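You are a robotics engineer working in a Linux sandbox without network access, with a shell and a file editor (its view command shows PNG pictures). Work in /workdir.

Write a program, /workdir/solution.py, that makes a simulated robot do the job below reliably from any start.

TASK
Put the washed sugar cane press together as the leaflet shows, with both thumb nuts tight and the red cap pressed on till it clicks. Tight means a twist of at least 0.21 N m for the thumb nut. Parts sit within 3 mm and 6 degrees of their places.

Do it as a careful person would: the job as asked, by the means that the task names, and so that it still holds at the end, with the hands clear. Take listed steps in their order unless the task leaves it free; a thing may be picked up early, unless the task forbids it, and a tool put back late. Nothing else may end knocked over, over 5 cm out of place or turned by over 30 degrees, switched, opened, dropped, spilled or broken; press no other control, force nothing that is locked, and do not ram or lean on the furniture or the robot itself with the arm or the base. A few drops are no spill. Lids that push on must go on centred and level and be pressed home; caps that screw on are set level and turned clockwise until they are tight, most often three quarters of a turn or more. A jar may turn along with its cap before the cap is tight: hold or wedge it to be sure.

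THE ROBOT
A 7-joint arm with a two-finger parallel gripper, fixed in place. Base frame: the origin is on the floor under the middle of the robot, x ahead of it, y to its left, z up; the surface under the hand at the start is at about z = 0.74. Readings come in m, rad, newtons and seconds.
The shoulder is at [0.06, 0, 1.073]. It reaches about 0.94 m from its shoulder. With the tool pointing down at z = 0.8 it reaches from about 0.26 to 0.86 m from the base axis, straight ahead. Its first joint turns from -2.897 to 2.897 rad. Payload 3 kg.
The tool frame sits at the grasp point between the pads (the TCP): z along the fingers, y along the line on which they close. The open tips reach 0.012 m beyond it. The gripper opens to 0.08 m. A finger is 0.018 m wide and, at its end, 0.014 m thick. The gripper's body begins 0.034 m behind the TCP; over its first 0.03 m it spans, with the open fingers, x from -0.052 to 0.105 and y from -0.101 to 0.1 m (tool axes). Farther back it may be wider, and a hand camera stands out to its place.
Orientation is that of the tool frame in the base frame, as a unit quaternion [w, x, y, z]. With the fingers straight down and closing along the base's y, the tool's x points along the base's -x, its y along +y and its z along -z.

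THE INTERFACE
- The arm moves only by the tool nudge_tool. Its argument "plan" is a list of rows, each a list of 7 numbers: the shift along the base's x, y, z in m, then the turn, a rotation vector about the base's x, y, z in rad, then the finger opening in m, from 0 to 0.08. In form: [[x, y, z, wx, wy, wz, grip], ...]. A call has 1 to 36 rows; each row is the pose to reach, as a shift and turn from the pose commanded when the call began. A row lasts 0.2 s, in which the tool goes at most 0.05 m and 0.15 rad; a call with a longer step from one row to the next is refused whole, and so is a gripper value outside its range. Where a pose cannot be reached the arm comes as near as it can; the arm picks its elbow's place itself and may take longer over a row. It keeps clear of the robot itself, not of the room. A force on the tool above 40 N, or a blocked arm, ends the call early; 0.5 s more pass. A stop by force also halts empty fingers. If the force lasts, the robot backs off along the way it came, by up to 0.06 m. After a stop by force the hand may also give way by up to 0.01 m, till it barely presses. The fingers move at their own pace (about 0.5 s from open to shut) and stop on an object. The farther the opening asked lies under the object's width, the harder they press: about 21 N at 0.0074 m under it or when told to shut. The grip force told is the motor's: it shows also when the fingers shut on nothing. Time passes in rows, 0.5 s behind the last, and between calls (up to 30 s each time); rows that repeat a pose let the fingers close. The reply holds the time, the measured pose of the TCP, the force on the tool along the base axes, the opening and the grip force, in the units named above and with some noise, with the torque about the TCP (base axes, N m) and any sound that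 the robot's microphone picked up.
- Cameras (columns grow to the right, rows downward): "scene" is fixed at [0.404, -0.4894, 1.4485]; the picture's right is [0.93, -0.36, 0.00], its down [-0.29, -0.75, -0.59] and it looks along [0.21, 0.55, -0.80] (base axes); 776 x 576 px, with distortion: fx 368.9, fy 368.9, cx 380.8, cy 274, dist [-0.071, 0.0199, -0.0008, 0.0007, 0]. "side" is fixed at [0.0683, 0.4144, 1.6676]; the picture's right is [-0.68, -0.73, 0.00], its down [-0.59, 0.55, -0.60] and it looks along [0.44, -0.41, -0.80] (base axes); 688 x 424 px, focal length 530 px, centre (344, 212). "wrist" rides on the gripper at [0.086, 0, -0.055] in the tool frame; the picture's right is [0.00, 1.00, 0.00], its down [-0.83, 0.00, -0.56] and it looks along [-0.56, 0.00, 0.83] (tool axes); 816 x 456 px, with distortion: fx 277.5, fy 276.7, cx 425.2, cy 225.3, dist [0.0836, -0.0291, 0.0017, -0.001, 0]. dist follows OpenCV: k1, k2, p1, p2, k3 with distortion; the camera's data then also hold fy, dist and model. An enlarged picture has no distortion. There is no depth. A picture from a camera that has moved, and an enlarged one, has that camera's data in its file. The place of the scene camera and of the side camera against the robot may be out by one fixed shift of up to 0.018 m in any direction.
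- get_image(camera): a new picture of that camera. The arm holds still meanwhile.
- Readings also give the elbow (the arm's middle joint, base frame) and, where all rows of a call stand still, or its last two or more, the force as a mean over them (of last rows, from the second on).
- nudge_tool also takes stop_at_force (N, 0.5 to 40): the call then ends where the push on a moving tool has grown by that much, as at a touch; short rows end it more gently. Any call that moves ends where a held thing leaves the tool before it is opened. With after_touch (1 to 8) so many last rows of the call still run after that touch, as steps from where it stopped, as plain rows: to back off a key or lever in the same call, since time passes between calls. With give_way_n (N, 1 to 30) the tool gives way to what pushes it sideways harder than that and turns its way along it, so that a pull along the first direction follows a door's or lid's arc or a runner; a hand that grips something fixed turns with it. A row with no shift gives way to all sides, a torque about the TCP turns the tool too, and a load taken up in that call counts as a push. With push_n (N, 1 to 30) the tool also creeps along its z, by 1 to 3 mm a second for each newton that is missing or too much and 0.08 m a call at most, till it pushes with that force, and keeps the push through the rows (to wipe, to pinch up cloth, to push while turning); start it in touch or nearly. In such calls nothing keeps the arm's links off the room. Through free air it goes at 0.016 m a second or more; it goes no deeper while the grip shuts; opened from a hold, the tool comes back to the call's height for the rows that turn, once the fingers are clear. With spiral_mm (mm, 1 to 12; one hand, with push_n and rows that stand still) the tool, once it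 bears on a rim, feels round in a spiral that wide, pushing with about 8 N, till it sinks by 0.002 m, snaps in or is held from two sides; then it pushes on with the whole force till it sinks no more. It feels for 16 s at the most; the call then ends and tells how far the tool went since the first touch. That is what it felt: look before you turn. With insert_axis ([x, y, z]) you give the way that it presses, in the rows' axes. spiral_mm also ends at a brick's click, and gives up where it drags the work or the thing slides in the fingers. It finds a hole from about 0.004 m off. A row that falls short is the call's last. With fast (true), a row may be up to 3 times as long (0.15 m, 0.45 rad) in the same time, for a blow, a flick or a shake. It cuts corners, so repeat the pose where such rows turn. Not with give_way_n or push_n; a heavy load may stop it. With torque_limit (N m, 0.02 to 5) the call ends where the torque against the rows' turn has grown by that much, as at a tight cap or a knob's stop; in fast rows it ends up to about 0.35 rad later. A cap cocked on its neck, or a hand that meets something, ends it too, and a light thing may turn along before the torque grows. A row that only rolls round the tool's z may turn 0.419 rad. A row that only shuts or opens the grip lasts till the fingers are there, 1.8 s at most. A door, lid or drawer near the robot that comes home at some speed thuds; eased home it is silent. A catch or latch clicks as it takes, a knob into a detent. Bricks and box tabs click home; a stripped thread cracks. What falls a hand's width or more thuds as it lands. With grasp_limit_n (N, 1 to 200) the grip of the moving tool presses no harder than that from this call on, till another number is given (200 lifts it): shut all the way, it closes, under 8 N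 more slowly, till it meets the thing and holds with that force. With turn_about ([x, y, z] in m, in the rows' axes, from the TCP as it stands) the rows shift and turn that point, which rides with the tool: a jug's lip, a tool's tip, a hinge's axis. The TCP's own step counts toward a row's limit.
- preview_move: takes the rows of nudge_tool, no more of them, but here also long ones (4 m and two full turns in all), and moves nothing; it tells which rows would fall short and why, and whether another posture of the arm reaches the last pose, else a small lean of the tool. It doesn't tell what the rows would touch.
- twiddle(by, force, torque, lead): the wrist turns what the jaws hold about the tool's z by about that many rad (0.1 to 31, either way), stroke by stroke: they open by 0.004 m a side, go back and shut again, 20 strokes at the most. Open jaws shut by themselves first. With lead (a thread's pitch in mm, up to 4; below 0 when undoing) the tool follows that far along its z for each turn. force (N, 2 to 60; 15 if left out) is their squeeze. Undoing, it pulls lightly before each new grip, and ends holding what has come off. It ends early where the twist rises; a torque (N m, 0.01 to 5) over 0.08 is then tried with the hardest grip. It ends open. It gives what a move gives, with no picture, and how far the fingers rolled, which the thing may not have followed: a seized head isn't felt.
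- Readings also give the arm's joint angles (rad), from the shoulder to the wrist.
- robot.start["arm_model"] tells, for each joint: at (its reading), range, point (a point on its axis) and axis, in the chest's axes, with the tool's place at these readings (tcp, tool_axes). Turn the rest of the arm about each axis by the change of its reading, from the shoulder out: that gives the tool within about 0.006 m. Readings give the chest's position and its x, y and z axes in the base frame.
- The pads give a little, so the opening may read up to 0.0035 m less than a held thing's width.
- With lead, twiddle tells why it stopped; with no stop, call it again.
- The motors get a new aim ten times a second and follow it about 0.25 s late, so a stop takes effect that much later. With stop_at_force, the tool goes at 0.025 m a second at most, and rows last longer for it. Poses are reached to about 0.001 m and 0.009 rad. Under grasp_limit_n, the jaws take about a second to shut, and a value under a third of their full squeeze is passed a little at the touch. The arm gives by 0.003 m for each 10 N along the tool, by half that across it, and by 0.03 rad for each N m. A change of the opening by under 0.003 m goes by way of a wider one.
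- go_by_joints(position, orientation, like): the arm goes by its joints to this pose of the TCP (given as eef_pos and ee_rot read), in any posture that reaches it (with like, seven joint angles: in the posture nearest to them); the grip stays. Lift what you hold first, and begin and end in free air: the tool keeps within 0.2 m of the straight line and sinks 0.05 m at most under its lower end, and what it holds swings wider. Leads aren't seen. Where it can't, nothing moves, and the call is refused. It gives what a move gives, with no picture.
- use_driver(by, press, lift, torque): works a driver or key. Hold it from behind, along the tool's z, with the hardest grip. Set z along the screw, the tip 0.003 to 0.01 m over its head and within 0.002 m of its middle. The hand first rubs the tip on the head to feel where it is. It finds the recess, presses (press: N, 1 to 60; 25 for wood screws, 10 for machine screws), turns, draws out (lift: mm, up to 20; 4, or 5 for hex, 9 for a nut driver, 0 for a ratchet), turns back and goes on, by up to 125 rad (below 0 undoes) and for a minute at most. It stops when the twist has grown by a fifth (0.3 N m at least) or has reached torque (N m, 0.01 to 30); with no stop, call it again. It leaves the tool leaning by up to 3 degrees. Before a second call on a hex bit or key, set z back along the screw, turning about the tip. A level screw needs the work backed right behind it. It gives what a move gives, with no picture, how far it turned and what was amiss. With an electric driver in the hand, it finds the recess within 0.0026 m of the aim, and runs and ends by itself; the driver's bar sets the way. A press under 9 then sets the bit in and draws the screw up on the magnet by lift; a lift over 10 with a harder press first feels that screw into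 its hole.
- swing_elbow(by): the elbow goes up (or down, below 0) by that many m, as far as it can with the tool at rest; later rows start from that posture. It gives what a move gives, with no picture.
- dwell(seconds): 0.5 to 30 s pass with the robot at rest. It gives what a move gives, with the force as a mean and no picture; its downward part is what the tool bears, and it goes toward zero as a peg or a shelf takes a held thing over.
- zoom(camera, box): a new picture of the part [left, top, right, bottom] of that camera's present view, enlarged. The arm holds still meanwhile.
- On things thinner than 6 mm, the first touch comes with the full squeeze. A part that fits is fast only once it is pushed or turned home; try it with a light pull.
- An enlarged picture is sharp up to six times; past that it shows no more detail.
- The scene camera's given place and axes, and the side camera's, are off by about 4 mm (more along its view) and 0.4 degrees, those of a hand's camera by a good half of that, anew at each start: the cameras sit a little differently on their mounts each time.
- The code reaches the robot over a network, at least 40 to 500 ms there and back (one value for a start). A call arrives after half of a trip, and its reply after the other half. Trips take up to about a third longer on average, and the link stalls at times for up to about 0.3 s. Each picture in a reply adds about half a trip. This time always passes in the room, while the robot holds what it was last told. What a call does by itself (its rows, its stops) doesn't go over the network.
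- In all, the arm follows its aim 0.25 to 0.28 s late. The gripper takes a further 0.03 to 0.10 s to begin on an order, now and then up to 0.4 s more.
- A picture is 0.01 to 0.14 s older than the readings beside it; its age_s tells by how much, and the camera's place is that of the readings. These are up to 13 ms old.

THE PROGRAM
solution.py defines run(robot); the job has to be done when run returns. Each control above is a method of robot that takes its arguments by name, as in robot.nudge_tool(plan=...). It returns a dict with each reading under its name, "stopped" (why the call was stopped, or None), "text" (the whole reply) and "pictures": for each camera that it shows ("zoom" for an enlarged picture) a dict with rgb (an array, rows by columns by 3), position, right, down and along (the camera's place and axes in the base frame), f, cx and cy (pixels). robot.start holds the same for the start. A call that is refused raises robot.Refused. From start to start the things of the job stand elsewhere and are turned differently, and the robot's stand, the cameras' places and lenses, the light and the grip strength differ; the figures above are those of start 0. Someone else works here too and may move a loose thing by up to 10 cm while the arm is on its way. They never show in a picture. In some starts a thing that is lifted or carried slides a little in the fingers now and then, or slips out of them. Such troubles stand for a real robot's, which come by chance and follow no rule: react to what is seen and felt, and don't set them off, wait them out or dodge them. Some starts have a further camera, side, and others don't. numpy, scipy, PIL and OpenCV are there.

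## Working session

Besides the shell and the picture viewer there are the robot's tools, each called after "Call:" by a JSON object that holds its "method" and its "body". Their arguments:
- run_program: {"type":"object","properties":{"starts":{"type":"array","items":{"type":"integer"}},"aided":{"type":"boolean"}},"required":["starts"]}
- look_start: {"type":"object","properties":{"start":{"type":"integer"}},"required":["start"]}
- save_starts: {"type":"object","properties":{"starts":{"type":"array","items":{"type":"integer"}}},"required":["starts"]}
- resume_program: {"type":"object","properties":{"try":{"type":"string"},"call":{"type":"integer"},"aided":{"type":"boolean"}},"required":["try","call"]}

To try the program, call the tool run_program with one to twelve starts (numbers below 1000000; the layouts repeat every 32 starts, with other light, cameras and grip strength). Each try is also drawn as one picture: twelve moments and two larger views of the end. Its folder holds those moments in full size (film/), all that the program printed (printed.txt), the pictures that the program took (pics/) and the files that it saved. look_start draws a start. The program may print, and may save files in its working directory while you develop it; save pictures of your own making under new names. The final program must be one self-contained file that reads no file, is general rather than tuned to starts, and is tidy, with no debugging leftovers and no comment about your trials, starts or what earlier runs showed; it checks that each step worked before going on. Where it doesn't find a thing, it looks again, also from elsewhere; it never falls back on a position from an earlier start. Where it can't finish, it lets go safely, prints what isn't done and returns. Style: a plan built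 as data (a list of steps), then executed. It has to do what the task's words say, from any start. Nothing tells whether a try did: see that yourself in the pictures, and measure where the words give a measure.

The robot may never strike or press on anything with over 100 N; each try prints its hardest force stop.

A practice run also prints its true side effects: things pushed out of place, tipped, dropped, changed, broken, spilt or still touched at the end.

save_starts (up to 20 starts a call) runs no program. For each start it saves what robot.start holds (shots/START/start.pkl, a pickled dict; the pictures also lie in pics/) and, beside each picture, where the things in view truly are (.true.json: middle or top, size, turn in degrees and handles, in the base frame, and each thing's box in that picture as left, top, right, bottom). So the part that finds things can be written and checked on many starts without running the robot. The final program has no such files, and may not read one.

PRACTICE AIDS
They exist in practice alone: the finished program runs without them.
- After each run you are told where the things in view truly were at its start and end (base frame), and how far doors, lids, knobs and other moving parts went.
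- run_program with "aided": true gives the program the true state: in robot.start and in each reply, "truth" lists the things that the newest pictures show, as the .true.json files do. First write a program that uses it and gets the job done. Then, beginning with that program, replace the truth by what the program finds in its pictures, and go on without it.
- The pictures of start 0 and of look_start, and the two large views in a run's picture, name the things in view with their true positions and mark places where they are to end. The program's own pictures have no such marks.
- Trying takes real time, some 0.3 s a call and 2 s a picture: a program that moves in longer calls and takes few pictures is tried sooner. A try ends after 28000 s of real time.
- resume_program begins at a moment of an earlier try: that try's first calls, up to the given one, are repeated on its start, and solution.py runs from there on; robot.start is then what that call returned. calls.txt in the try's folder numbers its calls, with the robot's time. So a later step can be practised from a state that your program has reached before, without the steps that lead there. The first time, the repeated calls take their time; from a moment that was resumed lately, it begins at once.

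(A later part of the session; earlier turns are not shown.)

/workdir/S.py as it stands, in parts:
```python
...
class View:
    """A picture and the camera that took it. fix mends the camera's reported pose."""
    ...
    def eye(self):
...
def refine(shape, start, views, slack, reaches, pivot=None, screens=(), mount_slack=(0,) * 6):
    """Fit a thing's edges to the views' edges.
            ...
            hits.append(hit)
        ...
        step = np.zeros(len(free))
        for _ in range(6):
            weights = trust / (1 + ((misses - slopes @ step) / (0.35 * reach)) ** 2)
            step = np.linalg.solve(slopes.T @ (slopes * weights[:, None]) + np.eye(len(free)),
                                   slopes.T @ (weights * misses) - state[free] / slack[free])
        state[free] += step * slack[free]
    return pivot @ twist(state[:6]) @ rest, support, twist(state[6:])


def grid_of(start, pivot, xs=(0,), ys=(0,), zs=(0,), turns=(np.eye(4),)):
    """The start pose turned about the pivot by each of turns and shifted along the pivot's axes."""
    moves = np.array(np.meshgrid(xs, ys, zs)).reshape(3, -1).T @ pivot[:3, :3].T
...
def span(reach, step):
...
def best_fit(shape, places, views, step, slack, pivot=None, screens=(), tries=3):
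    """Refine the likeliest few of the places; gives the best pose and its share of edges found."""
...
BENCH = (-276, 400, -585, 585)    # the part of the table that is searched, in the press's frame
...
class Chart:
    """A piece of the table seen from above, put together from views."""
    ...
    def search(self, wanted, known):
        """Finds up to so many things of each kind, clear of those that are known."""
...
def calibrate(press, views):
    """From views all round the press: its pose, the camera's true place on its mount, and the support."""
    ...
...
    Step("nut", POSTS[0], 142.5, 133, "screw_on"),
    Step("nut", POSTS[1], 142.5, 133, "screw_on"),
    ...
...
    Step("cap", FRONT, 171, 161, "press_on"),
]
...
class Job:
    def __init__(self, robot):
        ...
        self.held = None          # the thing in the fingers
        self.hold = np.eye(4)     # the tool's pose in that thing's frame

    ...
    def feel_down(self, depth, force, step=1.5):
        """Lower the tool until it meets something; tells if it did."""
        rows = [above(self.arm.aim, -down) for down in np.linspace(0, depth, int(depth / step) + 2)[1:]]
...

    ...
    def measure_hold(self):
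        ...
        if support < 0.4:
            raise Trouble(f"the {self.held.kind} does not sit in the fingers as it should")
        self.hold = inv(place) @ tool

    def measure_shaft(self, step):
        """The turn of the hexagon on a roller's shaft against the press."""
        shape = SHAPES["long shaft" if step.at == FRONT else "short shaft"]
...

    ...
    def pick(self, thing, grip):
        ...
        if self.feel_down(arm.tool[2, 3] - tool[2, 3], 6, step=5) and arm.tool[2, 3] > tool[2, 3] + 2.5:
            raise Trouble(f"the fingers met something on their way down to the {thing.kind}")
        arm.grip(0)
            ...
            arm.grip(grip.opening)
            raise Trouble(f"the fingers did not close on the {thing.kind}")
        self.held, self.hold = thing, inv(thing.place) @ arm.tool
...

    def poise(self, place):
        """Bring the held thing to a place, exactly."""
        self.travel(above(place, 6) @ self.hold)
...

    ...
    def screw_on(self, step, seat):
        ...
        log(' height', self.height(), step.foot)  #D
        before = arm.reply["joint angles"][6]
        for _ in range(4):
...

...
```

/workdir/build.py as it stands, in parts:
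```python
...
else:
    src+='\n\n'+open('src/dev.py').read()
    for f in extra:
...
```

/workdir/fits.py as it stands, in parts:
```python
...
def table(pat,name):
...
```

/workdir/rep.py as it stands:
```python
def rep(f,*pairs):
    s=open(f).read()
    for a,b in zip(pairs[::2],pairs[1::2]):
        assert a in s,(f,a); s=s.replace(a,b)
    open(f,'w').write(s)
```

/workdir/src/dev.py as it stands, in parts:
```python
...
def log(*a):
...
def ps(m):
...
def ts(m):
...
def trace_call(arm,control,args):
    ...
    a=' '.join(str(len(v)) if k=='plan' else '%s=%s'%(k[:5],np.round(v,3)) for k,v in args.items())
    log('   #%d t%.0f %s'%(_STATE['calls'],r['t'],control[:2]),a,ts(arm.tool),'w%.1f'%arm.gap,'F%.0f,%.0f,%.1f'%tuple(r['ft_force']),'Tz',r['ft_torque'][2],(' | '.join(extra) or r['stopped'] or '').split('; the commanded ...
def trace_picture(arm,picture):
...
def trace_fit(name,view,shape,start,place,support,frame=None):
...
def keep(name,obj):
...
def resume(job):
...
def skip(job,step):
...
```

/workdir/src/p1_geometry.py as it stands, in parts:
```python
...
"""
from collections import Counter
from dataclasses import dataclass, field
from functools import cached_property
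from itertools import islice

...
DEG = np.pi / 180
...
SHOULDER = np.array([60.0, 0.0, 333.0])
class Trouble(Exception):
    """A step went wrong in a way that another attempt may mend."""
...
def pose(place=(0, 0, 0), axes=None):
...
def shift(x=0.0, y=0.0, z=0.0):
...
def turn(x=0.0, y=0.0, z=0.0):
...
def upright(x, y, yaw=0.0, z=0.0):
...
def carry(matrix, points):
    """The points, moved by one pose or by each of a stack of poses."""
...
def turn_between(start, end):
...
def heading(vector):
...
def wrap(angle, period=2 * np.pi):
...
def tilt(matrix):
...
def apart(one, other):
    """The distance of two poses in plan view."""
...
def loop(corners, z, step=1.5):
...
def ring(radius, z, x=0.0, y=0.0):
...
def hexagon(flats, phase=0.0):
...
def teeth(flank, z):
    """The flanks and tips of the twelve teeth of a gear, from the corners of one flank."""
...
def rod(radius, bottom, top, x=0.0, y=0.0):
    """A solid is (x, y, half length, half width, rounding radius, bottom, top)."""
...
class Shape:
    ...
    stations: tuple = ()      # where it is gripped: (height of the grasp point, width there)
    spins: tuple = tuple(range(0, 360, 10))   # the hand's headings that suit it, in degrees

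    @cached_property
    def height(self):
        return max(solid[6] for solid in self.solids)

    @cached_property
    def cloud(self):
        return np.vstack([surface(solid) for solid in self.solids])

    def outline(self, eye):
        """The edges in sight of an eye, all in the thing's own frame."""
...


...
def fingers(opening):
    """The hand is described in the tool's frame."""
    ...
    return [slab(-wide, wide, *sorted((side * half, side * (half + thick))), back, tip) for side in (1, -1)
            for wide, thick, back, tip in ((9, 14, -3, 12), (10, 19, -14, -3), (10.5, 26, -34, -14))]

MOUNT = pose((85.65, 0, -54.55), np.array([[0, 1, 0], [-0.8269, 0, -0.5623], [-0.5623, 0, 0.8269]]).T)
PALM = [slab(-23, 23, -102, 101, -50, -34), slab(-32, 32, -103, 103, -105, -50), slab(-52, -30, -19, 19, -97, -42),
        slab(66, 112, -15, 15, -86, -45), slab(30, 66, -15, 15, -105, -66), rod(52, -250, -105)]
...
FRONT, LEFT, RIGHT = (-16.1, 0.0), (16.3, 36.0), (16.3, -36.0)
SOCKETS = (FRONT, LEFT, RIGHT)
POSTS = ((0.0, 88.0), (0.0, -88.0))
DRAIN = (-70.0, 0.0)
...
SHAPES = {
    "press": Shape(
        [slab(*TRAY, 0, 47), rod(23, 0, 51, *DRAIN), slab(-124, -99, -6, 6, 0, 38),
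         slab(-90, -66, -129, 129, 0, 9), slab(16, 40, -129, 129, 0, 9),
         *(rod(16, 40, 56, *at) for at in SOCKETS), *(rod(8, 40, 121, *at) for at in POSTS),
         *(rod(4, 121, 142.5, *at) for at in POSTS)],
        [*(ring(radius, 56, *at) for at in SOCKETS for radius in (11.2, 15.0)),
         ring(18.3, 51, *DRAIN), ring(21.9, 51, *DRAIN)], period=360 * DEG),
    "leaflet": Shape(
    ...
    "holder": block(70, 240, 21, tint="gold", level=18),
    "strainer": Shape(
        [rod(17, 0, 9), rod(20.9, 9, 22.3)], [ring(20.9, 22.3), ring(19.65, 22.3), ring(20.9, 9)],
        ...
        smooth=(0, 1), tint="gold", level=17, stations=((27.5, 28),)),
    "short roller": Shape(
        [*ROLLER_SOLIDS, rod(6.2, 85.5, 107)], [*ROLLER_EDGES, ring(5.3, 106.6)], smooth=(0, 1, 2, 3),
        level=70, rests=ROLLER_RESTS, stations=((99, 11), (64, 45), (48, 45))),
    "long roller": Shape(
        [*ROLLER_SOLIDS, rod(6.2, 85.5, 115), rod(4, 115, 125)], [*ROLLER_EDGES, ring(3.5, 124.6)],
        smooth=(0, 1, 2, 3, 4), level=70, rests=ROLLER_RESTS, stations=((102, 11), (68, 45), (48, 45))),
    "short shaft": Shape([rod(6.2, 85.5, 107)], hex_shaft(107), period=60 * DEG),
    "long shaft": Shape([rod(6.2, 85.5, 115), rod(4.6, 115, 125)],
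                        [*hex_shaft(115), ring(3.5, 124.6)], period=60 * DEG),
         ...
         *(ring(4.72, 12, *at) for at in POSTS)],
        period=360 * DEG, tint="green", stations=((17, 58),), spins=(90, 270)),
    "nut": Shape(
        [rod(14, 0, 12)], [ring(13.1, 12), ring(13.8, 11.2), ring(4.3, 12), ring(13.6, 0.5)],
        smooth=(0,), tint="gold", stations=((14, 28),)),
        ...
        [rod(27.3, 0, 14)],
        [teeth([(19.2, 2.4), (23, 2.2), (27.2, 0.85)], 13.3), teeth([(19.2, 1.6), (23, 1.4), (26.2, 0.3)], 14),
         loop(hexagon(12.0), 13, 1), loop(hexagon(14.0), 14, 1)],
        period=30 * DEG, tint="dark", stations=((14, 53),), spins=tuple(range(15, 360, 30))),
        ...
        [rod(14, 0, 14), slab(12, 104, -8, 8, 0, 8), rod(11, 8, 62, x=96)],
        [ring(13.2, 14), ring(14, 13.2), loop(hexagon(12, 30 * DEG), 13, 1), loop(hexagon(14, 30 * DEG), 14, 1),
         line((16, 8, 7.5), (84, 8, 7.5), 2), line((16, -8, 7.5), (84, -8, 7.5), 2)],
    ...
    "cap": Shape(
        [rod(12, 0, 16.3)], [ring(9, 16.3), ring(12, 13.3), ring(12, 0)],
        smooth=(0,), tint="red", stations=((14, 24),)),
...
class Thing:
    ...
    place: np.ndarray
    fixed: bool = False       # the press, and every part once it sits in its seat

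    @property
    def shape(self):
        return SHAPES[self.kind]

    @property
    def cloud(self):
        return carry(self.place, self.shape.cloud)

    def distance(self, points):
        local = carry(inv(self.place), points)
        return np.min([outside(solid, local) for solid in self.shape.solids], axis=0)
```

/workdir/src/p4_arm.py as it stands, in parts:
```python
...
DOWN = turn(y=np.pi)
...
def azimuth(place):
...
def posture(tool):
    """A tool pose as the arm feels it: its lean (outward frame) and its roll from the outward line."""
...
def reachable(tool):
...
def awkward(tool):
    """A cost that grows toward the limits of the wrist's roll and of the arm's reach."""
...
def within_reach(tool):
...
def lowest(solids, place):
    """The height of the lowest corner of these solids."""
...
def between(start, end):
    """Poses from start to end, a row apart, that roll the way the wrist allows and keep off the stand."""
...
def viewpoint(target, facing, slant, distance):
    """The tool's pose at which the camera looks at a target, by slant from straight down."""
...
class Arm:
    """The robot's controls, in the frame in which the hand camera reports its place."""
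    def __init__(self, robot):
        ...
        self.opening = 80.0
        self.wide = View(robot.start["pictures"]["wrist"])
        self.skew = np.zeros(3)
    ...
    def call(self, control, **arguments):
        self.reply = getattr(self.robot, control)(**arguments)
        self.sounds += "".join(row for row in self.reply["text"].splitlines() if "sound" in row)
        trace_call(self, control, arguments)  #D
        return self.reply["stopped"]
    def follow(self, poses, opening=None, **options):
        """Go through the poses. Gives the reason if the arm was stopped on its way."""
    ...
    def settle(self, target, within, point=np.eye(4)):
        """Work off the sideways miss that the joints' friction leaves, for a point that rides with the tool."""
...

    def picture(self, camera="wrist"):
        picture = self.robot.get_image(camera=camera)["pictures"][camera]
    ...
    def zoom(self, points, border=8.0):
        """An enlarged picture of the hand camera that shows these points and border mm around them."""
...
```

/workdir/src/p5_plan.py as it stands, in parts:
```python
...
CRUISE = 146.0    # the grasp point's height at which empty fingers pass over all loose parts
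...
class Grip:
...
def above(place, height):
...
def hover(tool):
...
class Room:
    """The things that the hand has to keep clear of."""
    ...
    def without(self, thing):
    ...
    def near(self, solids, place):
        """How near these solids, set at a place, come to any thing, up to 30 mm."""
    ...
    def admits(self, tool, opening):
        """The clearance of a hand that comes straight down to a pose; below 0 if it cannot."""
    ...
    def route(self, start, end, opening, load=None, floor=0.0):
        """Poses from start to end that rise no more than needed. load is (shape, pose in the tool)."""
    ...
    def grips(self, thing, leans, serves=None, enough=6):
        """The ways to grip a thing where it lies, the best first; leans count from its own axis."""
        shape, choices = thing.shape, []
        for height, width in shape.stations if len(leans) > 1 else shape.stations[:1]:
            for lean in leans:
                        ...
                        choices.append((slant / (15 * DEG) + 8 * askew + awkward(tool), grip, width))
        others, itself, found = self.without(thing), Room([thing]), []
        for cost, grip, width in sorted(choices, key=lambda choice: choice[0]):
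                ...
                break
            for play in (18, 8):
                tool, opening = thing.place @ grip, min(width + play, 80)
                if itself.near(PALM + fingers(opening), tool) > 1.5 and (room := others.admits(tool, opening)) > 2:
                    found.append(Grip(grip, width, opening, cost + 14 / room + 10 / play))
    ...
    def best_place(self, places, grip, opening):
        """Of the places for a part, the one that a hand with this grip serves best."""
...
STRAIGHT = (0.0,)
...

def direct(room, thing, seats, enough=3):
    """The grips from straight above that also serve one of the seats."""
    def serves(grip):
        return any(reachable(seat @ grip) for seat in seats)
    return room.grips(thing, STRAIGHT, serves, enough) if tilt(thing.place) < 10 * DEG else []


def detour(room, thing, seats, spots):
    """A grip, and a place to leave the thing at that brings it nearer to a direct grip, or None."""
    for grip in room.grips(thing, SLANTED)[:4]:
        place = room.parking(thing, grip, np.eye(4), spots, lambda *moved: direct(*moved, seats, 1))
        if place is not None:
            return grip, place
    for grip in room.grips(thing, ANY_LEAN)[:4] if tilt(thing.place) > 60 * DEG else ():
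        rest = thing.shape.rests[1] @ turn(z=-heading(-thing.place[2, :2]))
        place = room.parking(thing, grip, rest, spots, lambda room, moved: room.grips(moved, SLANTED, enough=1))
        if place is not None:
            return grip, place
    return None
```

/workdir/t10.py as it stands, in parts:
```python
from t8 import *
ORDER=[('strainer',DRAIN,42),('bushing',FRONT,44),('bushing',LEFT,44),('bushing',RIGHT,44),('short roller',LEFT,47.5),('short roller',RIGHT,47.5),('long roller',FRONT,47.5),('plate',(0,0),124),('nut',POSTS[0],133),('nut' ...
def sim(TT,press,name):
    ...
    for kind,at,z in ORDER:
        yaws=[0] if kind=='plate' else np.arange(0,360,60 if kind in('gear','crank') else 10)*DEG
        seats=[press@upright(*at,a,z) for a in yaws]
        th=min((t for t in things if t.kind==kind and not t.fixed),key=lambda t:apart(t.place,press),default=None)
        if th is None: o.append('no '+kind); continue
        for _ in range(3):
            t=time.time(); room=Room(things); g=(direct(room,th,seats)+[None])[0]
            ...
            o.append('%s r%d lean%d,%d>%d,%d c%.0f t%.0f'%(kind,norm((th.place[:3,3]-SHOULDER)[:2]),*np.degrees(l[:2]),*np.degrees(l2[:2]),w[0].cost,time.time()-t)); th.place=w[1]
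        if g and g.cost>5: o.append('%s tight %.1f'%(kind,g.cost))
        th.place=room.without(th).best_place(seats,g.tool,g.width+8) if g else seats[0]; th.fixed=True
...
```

View /workdir/tmp/a.png

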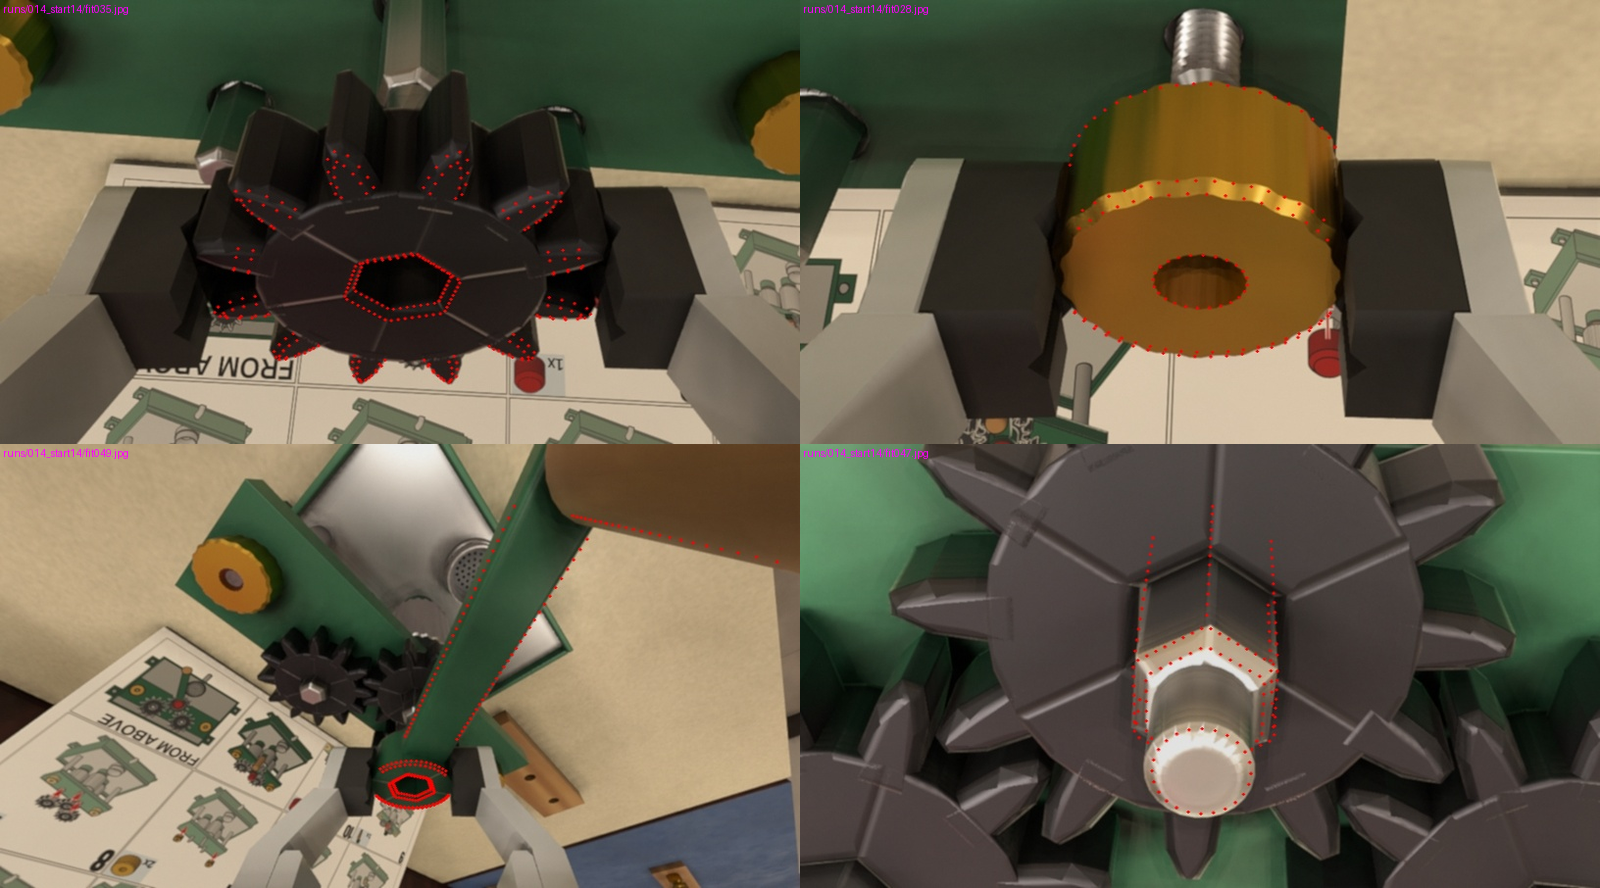

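```bash
cd /workdir && python3 - <<'E'
from rep import rep
rep('src/p1_geometry.py',
"((9, 14, -3, 12), (10, 19, -14, -3), (10.5, 26, -34, -14))","((9, 14, -5, 12), (10, 19, -14, -5), (10.5, 26, -34, -14))",
"ring(radius, 56, *at) for at in SOCKETS","ring(radius, 56.5, *at) for at in SOCKETS","ring(18.3, 51, *DRAIN), ring(21.9, 51, *DRAIN)","ring(18.3, 51.5, *DRAIN), ring(21.9, 51.5, *DRAIN)",
"[ring(13.1, 12), ring(13.8, 11.2), ring(4.3, 12), ring(13.6, 0.5)]","[ring(13.35, 12), ring(14.05, 11.2), ring(4.35, 12), ring(13.9, 0.5)]",
"teeth([(19.2, 2.4), (23, 2.2), (27.2, 0.85)], 13.3), teeth([(19.2, 1.6), (23, 1.4), (26.2, 0.3)], 14)","teeth([(19, 2.4), (22.7, 2.2), (26.9, 0.85)], 13.3), teeth([(19, 1.6), (22.7, 1.4), (25.9, 0.3)], 14)",
"loop(hexagon(12.0), 13, 1), loop(hexagon(14.0), 14, 1)","loop(hexagon(11.7), 13, 1), loop(hexagon(13.7), 14, 1)",
"hexagon(12, 30 * DEG)","hexagon(11.7, 30 * DEG)","hexagon(14, 30 * DEG)","hexagon(13.7, 30 * DEG)",
"[rod(12, 0, 16.3)], [ring(9, 16.3), ring(12, 13.3), ring(12, 0)]","[rod(11.9, 0, 16.3)], [ring(8.9, 16.3), ring(11.9, 13.3), ring(11.9, 0)]",
"    spins: tuple =","    offsets: tuple = (0,)     # how far beside its middle it may be gripped\n    spins: tuple =",
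"stations=((17, 58),), spins","stations=((17, 58),), offsets=(0, 20, -20, 40, -40, 60, -60, 80, -80),\n        spins",
'''    def outline(self, eye):''','''    @cached_property
    def core(self):
        """The part of it that a close look takes in."""
        return self.cloud[abs(self.cloud[:, 0]) < 45]

    def outline(self, eye):''',
"    fixed: bool = False       # the press, and every part once it sits in its seat\n","    fixed: bool = False       # the press, and every part once it sits in its seat\n",
)
rep('src/p4_arm.py','''        self.sounds += "".join(row for row in self.reply["text"].splitlines() if "sound" in row)
''','''        self.sounds += "".join(row for row in self.reply["text"].splitlines() if row.startswith("heard"))
''','''    def picture(self, camera''','''    @property
    def winding(self):
        """How far the first and third joints have turned against each other."""
        return abs(self.reply["joint angles"][2])

    def unwind(self):
        """Bring the elbow back over the line from the shoulder to the hand."""
        if self.winding > 1.2:
            self.follow([within_reach(shift(z=max(360 - self.aim[2, 3], 0)) @ self.aim)])
            joints = self.reply["joint angles"]
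            like = [float(azimuth(self.tool)), 0.0, 0.0, joints[3], 0.0, joints[5], joints[6]]
            with suppress(self.robot.Refused):
                self.call("go_by_joints", position=list(self.reply["eef_pos"]), orientation=list(self.reply["ee_rot"]), like=like)
            self.aim = self.tool
        elif self.winding > 0.5:
            self.call("swing_elbow", by=0.2)

    def picture(self, camera''')
rep('src/p1_geometry.py',"from collections import Counter\n","from collections import Counter\nfrom contextlib import suppress\n","import islice","import islice, product")
s=open('src/p5_plan.py').read()
a=s.index("        for height, width in shape.stations if"); b=s.index("        others, itself, found")
s=s[:a]+'''        stations = shape.stations if len(leans) > 1 else shape.stations[:1]
        for (height, width), offset, lean, spin in product(stations, shape.offsets, leans, shape.spins):
            sag = 12 * abs(np.cos(lean)) + 9 * abs(np.sin(lean)) - 12
            grip = shift(0, offset, height + sag * (height < 30)) @ turn(z=spin * DEG) @ turn(y=-lean) @ DOWN
            tool = thing.place @ grip
            slant, askew = tilt(tool @ DOWN), abs(tool[2, 1])
            if slant < 52 * DEG and askew < 0.45 and reachable(tool) and (not serves or serves(grip)):
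                choices.append((slant / (15 * DEG) + 8 * askew + awkward(tool) + (offset / 22) ** 2, grip, width))
'''+s[b:]
s=s.replace("for play in (18, 8):","for play in (18, 8, 5):").replace("(room := others.admits(tool, opening)) > 2:","(room := others.admits(tool, opening)) > 1.5:")
s=s.replace("itself.near(PALM + fingers(opening), tool) > 1.5","itself.near(PALM + fingers(opening), tool) > 1")
a=s.index("def direct(")
s=s[:a]+'''def direct(room, thing, seats, enough=3):
    """The grips from straight above that also serve one of the seats, if any are given."""
    def serves(grip):
        return not seats or any(reachable(seat @ grip) for seat in seats)
    return room.grips(thing, STRAIGHT, serves, enough) if tilt(thing.place) < 10 * DEG else []


def detour(room, thing, seats, spots):
    """A move (thing, grip, place to leave it at) that brings a thing nearer to a direct grip, or None."""
    for grip in room.grips(thing, SLANTED)[:4]:
        place = room.parking(thing, grip, np.eye(4), spots, lambda *moved: direct(*moved, seats, 1))
        if place is not None:
            return thing, grip, place
    for grip in room.grips(thing, ANY_LEAN)[:4] if tilt(thing.place) > 60 * DEG else ():
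        rest = thing.shape.rests[1] @ turn(z=-heading(-thing.place[2, :2]))
        place = room.parking(thing, grip, rest, spots, lambda room, moved: room.grips(moved, SLANTED, enough=1))
        if place is not None:
            return thing, grip, place
    return None


def next_move(room, thing, seats, spots):
    """What to take next, by which grip, and where to leave it; no place if it can go to its seat."""
    for grip in direct(room, thing, seats):
        return thing, grip, None
    if move := detour(room, thing, seats, spots):
        return move
    neighbours = [other for other in room.things if other is not thing and not other.fixed and other.shape.stations
                  and other.distance(thing.cloud).min() < 110]
    neighbours.sort(key=lambda other: (not room.without(other).grips(thing, ANY_LEAN, enough=1), -other.shape.height))
    for other in neighbours:
        if move := detour(room, other, [], spots[thing.distance(spots) > 140]):
            return move
    raise Trouble(f"the hand finds no way to grip the {thing.kind}")
'''
open('src/p5_plan.py','w').write(s)
rep('src/dev.py',"'Tz',r['ft_torque'][2],","'T%.2f,%.2f,%.2f'%tuple(r['ft_torque']),'q%.1f,%.1f,%.1f'%tuple(np.array(r['joint angles'])[[0,2,6]]),")
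E
cat > src/p6_job.py <<'E'


# ---------------------------------------------------------------- the job

@dataclass
class Step:
    kind: str
    at: tuple                 # where the part's axis stands in the press
    entry: float              # the height of its foot when it first meets the press
    foot: float               # the height of its foot when it is home
    action: str = "set_in"
    phase: float = 0.0        # its turn against the press, in degrees
    every: float = 10.0       # the turn after which it fits again


PLAN = [
    Step("strainer", DRAIN, 51, 41),
    Step("bushing", FRONT, 56, 42),
    Step("bushing", LEFT, 56, 42),
    Step("bushing", RIGHT, 56, 42),
    Step("short roller", LEFT, 64, 46),
    Step("short roller", RIGHT, 64, 46),
    Step("long roller", FRONT, 64, 46),
    Step("plate", (0, 0), 171, 121, every=360),
    Step("nut", POSTS[0], 142.5, 133, "screw_on"),
    Step("nut", POSTS[1], 142.5, 133, "screw_on"),
    Step("gear", FRONT, 171, 133, "key_on", phase=0, every=30),
    Step("gear", LEFT, 153, 133, "key_on", phase=21, every=30),
    Step("gear", RIGHT, 153, 133, "key_on", phase=9, every=30),
    Step("crank", FRONT, 171, 147, "key_on", phase=210, every=360),
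    Step("cap", FRONT, 171, 162, "press_on"),
]
FURNISHINGS = ("carton", "leaflet", "holder")
NUT_TORQUE = 0.3
ATTEMPTS = 5


class Job:
    def __init__(self, robot):
        self.arm = Arm(robot)
        self.press = None
        self.things = []
        self.surveys = 0
        self.held = None          # the thing in the fingers
        self.hold = np.eye(4)     # the tool's pose in that thing's frame
        self.width = 0.0          # the gap of the fingers on it

    # ------------------------------------------------------------ moving

    @property
    def room(self):
        return Room([thing for thing in self.things if thing is not self.held])

    def move(self, poses, opening=None, **options):
        stopped = self.arm.follow(poses, opening, **options)
        if self.held and self.arm.gap < self.width - 4:
            lost, self.held = self.held, None
            self.things.remove(lost)
            raise Trouble(f"the {lost.kind} slipped out of the fingers")
        return stopped

    def travel(self, tool, opening=None, floor=CRUISE):
        arm = self.arm
        for _ in range(2):
            if self.held:
                path = self.room.route(arm.aim, tool, arm.gap, (self.held.shape, inv(self.hold)))
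            else:
                path = self.room.route(arm.aim, tool, max(arm.gap, opening or 0), floor=floor)
            stopped = self.move(path, opening)
            if not stopped:
                return
            if arm.winding < 1.2:
                break
            arm.unwind()
        raise Trouble(f"the arm was held up on its way ({stopped})")

    def feel_down(self, depth, force, step=1.5):
        """Lower the tool until it meets something; tells if it did."""
        rows = [above(self.arm.aim, -down) for down in np.linspace(0, depth, int(abs(depth) / step) + 2)[1:]]
        return bool(self.move(rows, stop_at_force=force))

    def rise(self):
        self.move([within_reach(above(self.arm.aim, max(30, 210 - self.arm.aim[2, 3])))])

    # ------------------------------------------------------------ looking

    def find_press(self):
        """Find the press, and with it the camera's true place on the hand."""
        arm = self.arm
        views = [View(picture) for picture in arm.reply["pictures"].values()]
        for bearing in (0, 35, 70, -35, -70, None):
            mark, place = max(map(spot_press, views), key=lambda fit: fit[0])
            log('press', mark, ps(place))  #D
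            if mark > 0.5 and self.measure_press(place):
                return
            if bearing is not None:
                target = SHOULDER * (1, 1, 0) + 560 * turn(z=bearing * DEG)[:3, 0]
                self.move([within_reach(above(arm.aim, max(350 - arm.aim[2, 3], 0)))])
                self.move(between(arm.aim, viewpoint(target, bearing * DEG, 22 * DEG, 450)), 80)
                views = [arm.picture(), arm.picture("scene")]
        raise Trouble("the press is nowhere to be seen")

    def measure_press(self, place):
        arm = self.arm
        self.press = Thing("press", place, fixed=True)
        self.things = [self.press]
        bed, views = carry(place, ring(70, 55, -25)[:, :3]), []
        for roll, slant, distance in ((-80, 22, 320), (-80, 26, 185), (10, 26, 185), (55, 14, 330),
                                      (100, 26, 185), (190, 26, 185)):
            tool = viewpoint(bed.mean(axis=0), azimuth(place) + roll * DEG, slant * DEG, distance)
            self.travel(within_reach(tool), 80, floor=CRUISE if views else 280)
            views.append(arm.zoom(bed, 15))
        self.press.place, fix, support = calibrate(place, views)
        if support > 0.45:
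            arm.fix = fix
        return support > 0.45

    def survey(self):
        """Look the whole table over afresh, each time from other places."""
        frame, views = self.press.place, []
        askew, aside = ((0, 0), (25, 50), (-25, -50))[self.surveys % 3]
        self.surveys += 1
        for x, y in ((-130, -390), (-130, -130), (-130, 130), (-130, 390), (80, 390), (80, 130), (80, -130), (80, -390)):
            target = carry(frame, np.array([[x, y + aside, 0.0]]))[0]
            tools = [viewpoint(target, heading(frame[:3, 0]) + askew * DEG, slant * DEG, 400) for slant in range(10, 51, 8)]
            self.travel(next(filter(reachable, tools), within_reach(tools[0])), 80, floor=280)
            views.append(self.arm.picture())
        known = [thing for thing in self.things if thing.fixed]
        wanted = Counter([*FURNISHINGS, *(step.kind for step in PLAN)]) - Counter(thing.kind for thing in known)
        self.things = known + Chart(frame, BENCH, views).search(wanted, known)
        trace_survey(self, views)  #D

    def screens(self, thing):
        return [(other.place, other.shape.solids) for other in self.things
                if other is not thing and apart(other.place, thing.place) < 200]

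    def inspect(self, thing):
        """Measure a loose thing where it lies."""
        shape, start = thing.shape, thing.place
        view = self.arm.zoom(thing.cloud, 14)
        pivot = upright(*thing.cloud.mean(axis=0)[:2], heading(start[:3, 1]))
        if tilt(start) > 60 * DEG or shape.period > 1:
            yaws = np.concatenate([span(12.5, 2.5), span(12.5, 2.5) + 180])
        else:
            yaws = span(30 if shape.period else 0, 2.5)
        places = grid_of(start, pivot, span(11, 1.2), span(11, 1.2), turns=[turn(z=yaw * DEG) for yaw in yaws])
        place, support = best_fit(shape, places, [view], 1.2, (3, 3, 0, 0, 0, 0.1 * (len(yaws) > 1)),
                                  inv(start) @ pivot, self.screens(thing))
        trace_fit('inspect', view, shape, start, place, support)  #D
        if support < 0.48:
            raise Trouble(f"the {thing.kind} is not where it was seen")
        thing.place = place

    def measure_hold(self):
        """Find out if the held thing has moved in the fingers."""
        arm, shape = self.arm, self.held.shape
        view = arm.zoom(carry(arm.tool @ inv(self.hold), shape.core), 10)
        tool = view.reported @ inv(MOUNT)
        start, screens, spin = tool @ inv(self.hold), [(tool, fingers(arm.gap))], 0.03 * bool(shape.period)
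        places = grid_of(start, tool, span(6, 1), (0,), span(8, 1), [turn(y=lean * DEG) for lean in span(12, 2)])
        place, support = best_fit(shape, places, [view], 1.0, (3, 0.3, 2, 0.005, 0.06, spin), self.hold, screens)
        trace_fit('hold', view, shape, start, place, support, tool)  #D
        if support < 0.45:
            raise Trouble(f"the {self.held.kind} does not sit in the fingers as it should")
        sideways, _, along = tool[:3, :3].T @ (place - start)[:3, 3]
        if np.ptp(shape.core, axis=0).max() < 70 and abs(sideways) < 2.5 and norm(turn_between(start, place)[:2]) < 3 * DEG:
            # One picture tells a small thing's distance less well than the grasp does.
            slid = pose((along + 0.67 * sideways) * tool[:3, 2]) @ start
            place = refine(shape, slid, [view], (0, 0, 2, 0, 0, spin), (1, 0.7, 0.5), tool, screens)[0]
            log('   kept', tool[:3, :3].T @ (place - start)[:3, 3])  #D
        self.hold = inv(place) @ tool

    def measure_shaft(self, step):
        """The turn of the hexagon on a roller's shaft against the press."""
        shape = SHAPES["long shaft" if step.at == FRONT else "short shaft"]
        start = self.press.place @ upright(*step.at, z=46)
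        top = carry(start, shape.cloud)
        screens = [(thing.place, thing.shape.solids) for thing in self.things if thing.fixed and thing.kind == "gear"]
        places = grid_of(start, start, span(1.5, 0.5), span(1.5, 0.5), span(1, 1),
                         [turn(z=yaw * DEG) for yaw in span(30, 3)])
        for facing in (0, 70, -70):
            self.travel(within_reach(viewpoint(top.mean(axis=0), azimuth(start) + facing * DEG, 26 * DEG, 110)), 80)
            view = self.arm.zoom(top, 5)
            place, support = best_fit(shape, places, [view], 0.5, (1, 1, 1, 0, 0, 0.1), screens=screens)
            trace_fit('shaft', view, shape, start, place, support)  #D
            if support > 0.6:
                break
        return heading((inv(self.press.place) @ place)[:3, 0])

    def seated(self, thing, seat):
        """Look if a part sits in its seat."""
        shape = thing.shape
        thing.place = seat
        view = self.arm.zoom(carry(seat, shape.core), 10)
        yaws = span({"gear": 30, "crank": 12}.get(thing.kind, 0), 3)
        places = grid_of(seat, seat, span(1, 1), span(1, 1), np.arange(-3, 26), [turn(z=yaw * DEG) for yaw in yaws])
        place, support = best_fit(shape, places, [view], 1.0, (0.3, 0.3, 3, 0.02, 0.02, 0.1 * bool(shape.period)),
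                                  screens=self.screens(thing))
        trace_fit('check', view, shape, seat, place, support, self.press.place)  #D
        if support > 0.5:
            thing.place = place
        return support > 0.5 and norm((place - seat)[:3, 3]) < 3 and tilt(place) < 5 * DEG

    # ------------------------------------------------------------ taking and leaving

    def pick(self, thing, grip):
        arm = self.arm
        tool = thing.place @ grip.tool
        clear = thing.cloud[:, 2].max() - lowest(fingers(grip.opening), tool) + 4
        path = between(arm.aim, above(tool, clear))
        self.move(path + path[-1:], grip.opening)
        arm.settle(tool, 0.8)
        if self.feel_down(arm.tool[2, 3] - tool[2, 3], 6, step=4) and arm.tool[2, 3] > tool[2, 3] + 2.5:
            raise Trouble(f"the fingers met something on their way down to the {thing.kind}")
        arm.grip(0)
        if abs(arm.gap + 0.5 - grip.width) > 3:
            arm.grip(grip.opening)
            raise Trouble(f"the fingers did not close on the {thing.kind}")
        self.held, self.width, self.hold = thing, arm.gap, inv(thing.place) @ arm.tool
        closing = self.hold[:3, 1]
        self.hold[:3, 3] -= closing * (closing @ (self.hold - grip.tool)[:3, 3])

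    def poise(self, place):
        """Bring the held thing to a place, exactly."""
        self.travel(above(place, 10) @ self.hold)
        self.measure_hold()
        self.move([above(place, 3) @ self.hold, place @ self.hold, place @ self.hold])
        self.arm.settle(place @ self.hold, 0.5, inv(self.hold))

    def let_go(self, play=8):
        arm = self.arm
        self.held.place, self.held = arm.tool @ inv(self.hold), None
        self.move([arm.aim] * 2, self.width + 1.5 + play)
        self.move([above(arm.aim, 5), above(arm.aim, 15), above(arm.aim, 35)])

    def park(self, place):
        thing = self.held
        self.poise(above(place, 5))
        self.feel_down(10, 3, step=1)
        self.let_go(12)
        thing.place = place

    @property
    def spots(self):
        """Places on the table that may serve to leave a part at."""
        x, y = np.meshgrid(np.arange(-210, 170, 20.0), np.arange(-500, 501, 20.0))
        spots = carry(self.press.place, np.column_stack([x.ravel(), y.ravel(), 0 * x.ravel()]))
        return spots[abs(norm((spots - SHOULDER)[:, :2], axis=1) - 550) < 150]

    def fetch(self, kind, seats):
        """Get a part into the fingers by a grip that serves its seat."""
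        loose = [thing for thing in self.things if thing.kind == kind and not thing.fixed]
        if not loose:
            raise Trouble(f"no {kind} was found")
        wanted = min(loose, key=lambda thing: (not direct(self.room, thing, seats, 1), apart(thing.place, self.press.place)))
        measured = None
        for _ in range(14):
            thing, grip, place = next_move(self.room, wanted, seats, self.spots)
            log(' grip', thing.kind, ts(thing.place @ grip.tool), grip.tool[:3, 3], grip.opening, grip.cost, place is not None and ps(place))  #D
            tool = hover(thing.place @ grip.tool)
            if norm((tool - self.arm.aim)[:3, 3]) > 6 or norm(turn_between(tool, self.arm.aim)) > 6 * DEG:
                self.travel(tool, grip.opening)
            if measured is not thing:
                self.inspect(thing)
                measured = thing
                continue
            self.pick(thing, grip)
            if place is None:
                return
            self.park(place)
            measured = None
        raise Trouble(f"the {kind} could not be brought into a good grip")

    # ------------------------------------------------------------ seating parts

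    @property
    def height(self):
        """How high the held thing's foot is."""
        return (self.arm.tool @ inv(self.hold))[2, 3]

    def swivel(self, angle, lift=0.0):
        """Turn the held thing about its own axis."""
        place = above(self.arm.aim, lift) @ inv(self.hold)
        shares = [*np.linspace(0, 1, int(abs(angle) / 0.06) + 2), 1]
        self.move([place @ turn(z=angle * share) @ self.hold for share in shares])

    def sink(self, goal, beyond, swivels=(), feel_round=True):
        """Lower the held thing's foot to a height, feeling for the way in where it catches."""
        for angle in (0, *swivels):
            if angle:
                self.swivel(angle * DEG, lift=1.5)
            self.feel_down(self.height - goal + beyond, 8)
            for _ in range(2 * feel_round):
                if self.height > goal + 2:
                    self.move([self.arm.aim] * 3, push_n=10, spiral_mm=3.5)
            log(' height', self.height, goal)  #D
            if self.height < goal + 2:
                return
        raise Trouble(f"the {self.held.kind} did not go in")

    def set_in(self, step, seat):
        self.poise(above(seat, step.entry - step.foot + 3))
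        self.sink(step.foot, 3, swivels=(0.7, -1.4))
        self.let_go()

    def screw_on(self, step, seat):
        arm = self.arm
        self.poise(above(seat, step.entry - step.foot + 3))
        self.feel_down(self.height - step.foot, 5, step=1)
        log(' height', self.height, step.foot)  #D
        roll = arm.reply["joint angles"][6]
        for _ in range(6):
            arm.call("twiddle", by=31, force=15, torque=NUT_TORQUE, lead=1.25)
            if tight := "torque asked for" in arm.reply["text"]:
                break
        arm.aim, self.held = arm.tool, None
        back = roll - arm.reply["joint angles"][6]
        self.move([above(arm.aim, 15), above(arm.aim, 35)], arm.gap)
        self.move([arm.aim @ turn(z=back * share) for share in np.linspace(0, 1, 9)[1:]])
        if not tight:
            raise Trouble("the nut did not come tight")

    def key_on(self, step, seat):
        """Slip a part on its hexagon, turn it with the roller to where it belongs, and lower it home."""
        corner = 30 * DEG if step.kind == "crank" else 0
        askew = wrap(self.shaft + corner - heading((inv(self.press.place) @ seat)[:3, 0]), 60 * DEG)
        log(' askew', np.degrees(askew))  #D
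        self.poise(above(seat, step.entry - step.foot + 3) @ turn(z=askew))
        keyed = 148 if step.kind == "gear" else 152
        self.sink(keyed - 0.7, -0.7, swivels=(8, -16, 24, -32))
        if self.height > step.foot + 2:
            self.swivel(wrap(heading(seat[:3, 0]) - heading((self.arm.tool @ inv(self.hold))[:3, 0])), lift=0.3)
            self.sink(step.foot, 3, swivels=(10, -20, 25), feel_round=step.kind == "crank")
        self.let_go(6)

    def press_on(self, step, seat):
        arm = self.arm
        self.poise(above(seat, step.entry - step.foot + 3))
        arm.sounds = ""
        self.sink(step.foot + 1.5, 2)
        for force in (22, 34):
            if "snap" not in arm.sounds and "click" not in arm.sounds:
                self.feel_down(3 + 0.4 * force, force, step=1)
        log(' height', self.height, step.foot)  #D
        if "snap" not in arm.sounds and "click" not in arm.sounds:
            raise Trouble("the cap did not click")
        self.move([above(arm.aim, 0) + 0])
        self.let_go()

    def carry_out(self, step):
        seats = [self.press.place @ upright(*step.at, (step.phase + yaw) * DEG, step.foot)
                 for yaw in np.arange(0, 360, step.every)]
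        self.arm.unwind()
        if step.action == "key_on":
            self.shaft = self.measure_shaft(step)
        self.fetch(step.kind, seats)
        thing = self.held
        seat = self.room.best_place([seat for seat in seats if reachable(seat @ self.hold)] or seats, self.hold, self.width + 8)
        getattr(self, step.action)(step, seat)
        if not self.seated(thing, seat):
            raise Trouble(f"the {step.kind} does not sit in its place")
        thing.fixed = True

    def put_down(self):
        """Leave what the fingers hold on the table."""
        self.rise()
        if self.held:
            thing = self.held
            thing.place = self.arm.tool @ inv(self.hold)
            grip = Grip(self.hold, self.width, min(self.width + 14, 80), 0)
            self.park(self.room.parking(thing, grip, np.eye(4), self.spots, lambda *moved: True))

    def do(self, step):
        for _ in range(ATTEMPTS):
            try:
                return self.carry_out(step)
            except Trouble as trouble:
                print(f"{step.kind}: {trouble}")
                log('TROUBLE', trouble)  #D
                trace_scene(self)  #D
                self.put_down()
                self.survey()
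        raise Trouble(f"the {step.kind} could not be fitted")


def run(robot):
    job = Job(robot)
    resume(job)  #D
    job.find_press()
    job.survey()
    for step in PLAN:
        if skip(job, step): continue  #D
        job.do(step)
    job.rise()
E
cat >> src/dev.py <<'E'
def trace_survey(job,views):
    keep('survey%d'%job.surveys,dict(press=job.press.place,things=[(t.kind,t.place,t.fixed) for t in job.things],views=[dict(rgb=cv2.imencode('.png',v.rgb)[1],view={k:x for k,x in vars(v).items() if k in('reported','pose','focal','centre','lens','size')},gap=80) for v in views]))
    log('  found','; '.join('%s %d,%d%s'%(t.kind[:7],*t.place[:2,3],' L' if tilt(t.place)>0.2 else '') for t in job.things if not t.fixed))
def trace_scene(job):
    _STATE['trouble']=n=_STATE.get('trouble',0)+1
    for c in ('wrist','scene'): cv2.imwrite('trouble%d_%s.jpg'%(n,c),job.arm.picture(c).rgb[...,::-1])
    if n>3: raise SystemExit('too many troubles')
E
python3 - <<'E'
from rep import rep
rep('src/p6_job.py',"        self.move([above(arm.aim, 0) + 0])\n","        self.move([arm.tool])\n")
s=open('t10.py').read()
a=s.index("        for _ in range(3):"); b=s.index("        if g and g.cost")
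s=s[:a]+'''        g=None
        for _ in range(6):
            t=time.time(); room=Room(things)
            try: w=next_move(room,th,seats,spots)
            except Trouble: o.append('%s STUCK r%d %s'%(kind,norm((th.place[:3,3]-SHOULDER)[:2]),carry(inv(press),mid(th)[None])[0,:2].round())); break
            if w[2] is None: g=w[1]; break
            l,r=posture(w[0].place@w[1].tool); l2,r2=posture(w[2]@w[1].tool)
            if w[1].cost>6 or w[0] is not th or tilt(th.place)>1 or time.time()-t>5: o.append('%s%s r%d lean%d,%d>%d,%d c%.0f t%.0f'%('BLOCKER ' if w[0] is not th else '',w[0].kind,norm((w[0].place[:3,3]-SHOULDER)[:2]),*np.degrees(l[:2]),*np.degrees(l2[:2]),w[1].cost,time.time()-t))
            w[0].place=w[2]
'''+s[b:]
s=s.replace("'%s tight %.1f'%(kind,g.cost)","'%s tight %.1f off %d open %d'%(kind,g.cost,g.tool[1,3],g.opening-g.width)").replace("if c<3:","if c<0:").replace("124","121").replace("60 if kind in('gear','crank')","30 if kind in('gear',) else 360 if kind=='crank'").replace("upright(*at,a,z)","upright(*at,a+DEG*{'crank':210,'gear':{FRONT:0,LEFT:21,RIGHT:9}.get(at)}.get(kind,0),z)").replace(",44)",",42)").replace("47.5","46").replace("DRAIN,42","DRAIN,41")
open('t10.py','w').write(s)
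E
python3 build.py lib; export OMP_NUM_THREADS=1 OPENBLAS_NUM_THREADS=1; (timeout 280 python3 t10.py 0 1 2 3 5 7 > tmp/a.txt 2>&1 &  timeout 280 python3 t10.py 9 10 11 12 14 15 > tmp/b.txt 2>&1; wait); cat tmp/a.txt tmp/b.txt
```

```text
0 t6 short roller r806 lean-7,-21>-9,20 c6 t1; short roller r730 lean0,-39>43,-24 c4 t0
1 t3 bushing tight 7.1 off 0 open 5; gear r659 lean0,9>3,-9 c7 t1
2 t7 
3 t3 plate tight 5.1 off 40 open 18
5 t4 plate tight 23.1 off -80 open 5
7 t5 
9 t3 
10 t4 short roller r581 lean-10,9>-9,10 c5 t2; short roller r528 lean39,-2>32,-37 c4 t0
11 t5 short roller r541 lean-20,9>-20,8 c10 t1; short roller r475 lean-26,30>35,-35 c4 t0; plate STUCK r635 [118.  -1.]
12 t6 long roller r758 lean-3,-9>7,-6 c2 t0; long roller r376 lean-28,28>-36,-34 c4 t0; crank r451 lean1,-24>18,-17 c6 t0
14 t2 
15 t2 short roller r740 lean-1,-9>7,-6 c2 t0; short roller r561 lean-30,26>29,-40 c4 t0
```

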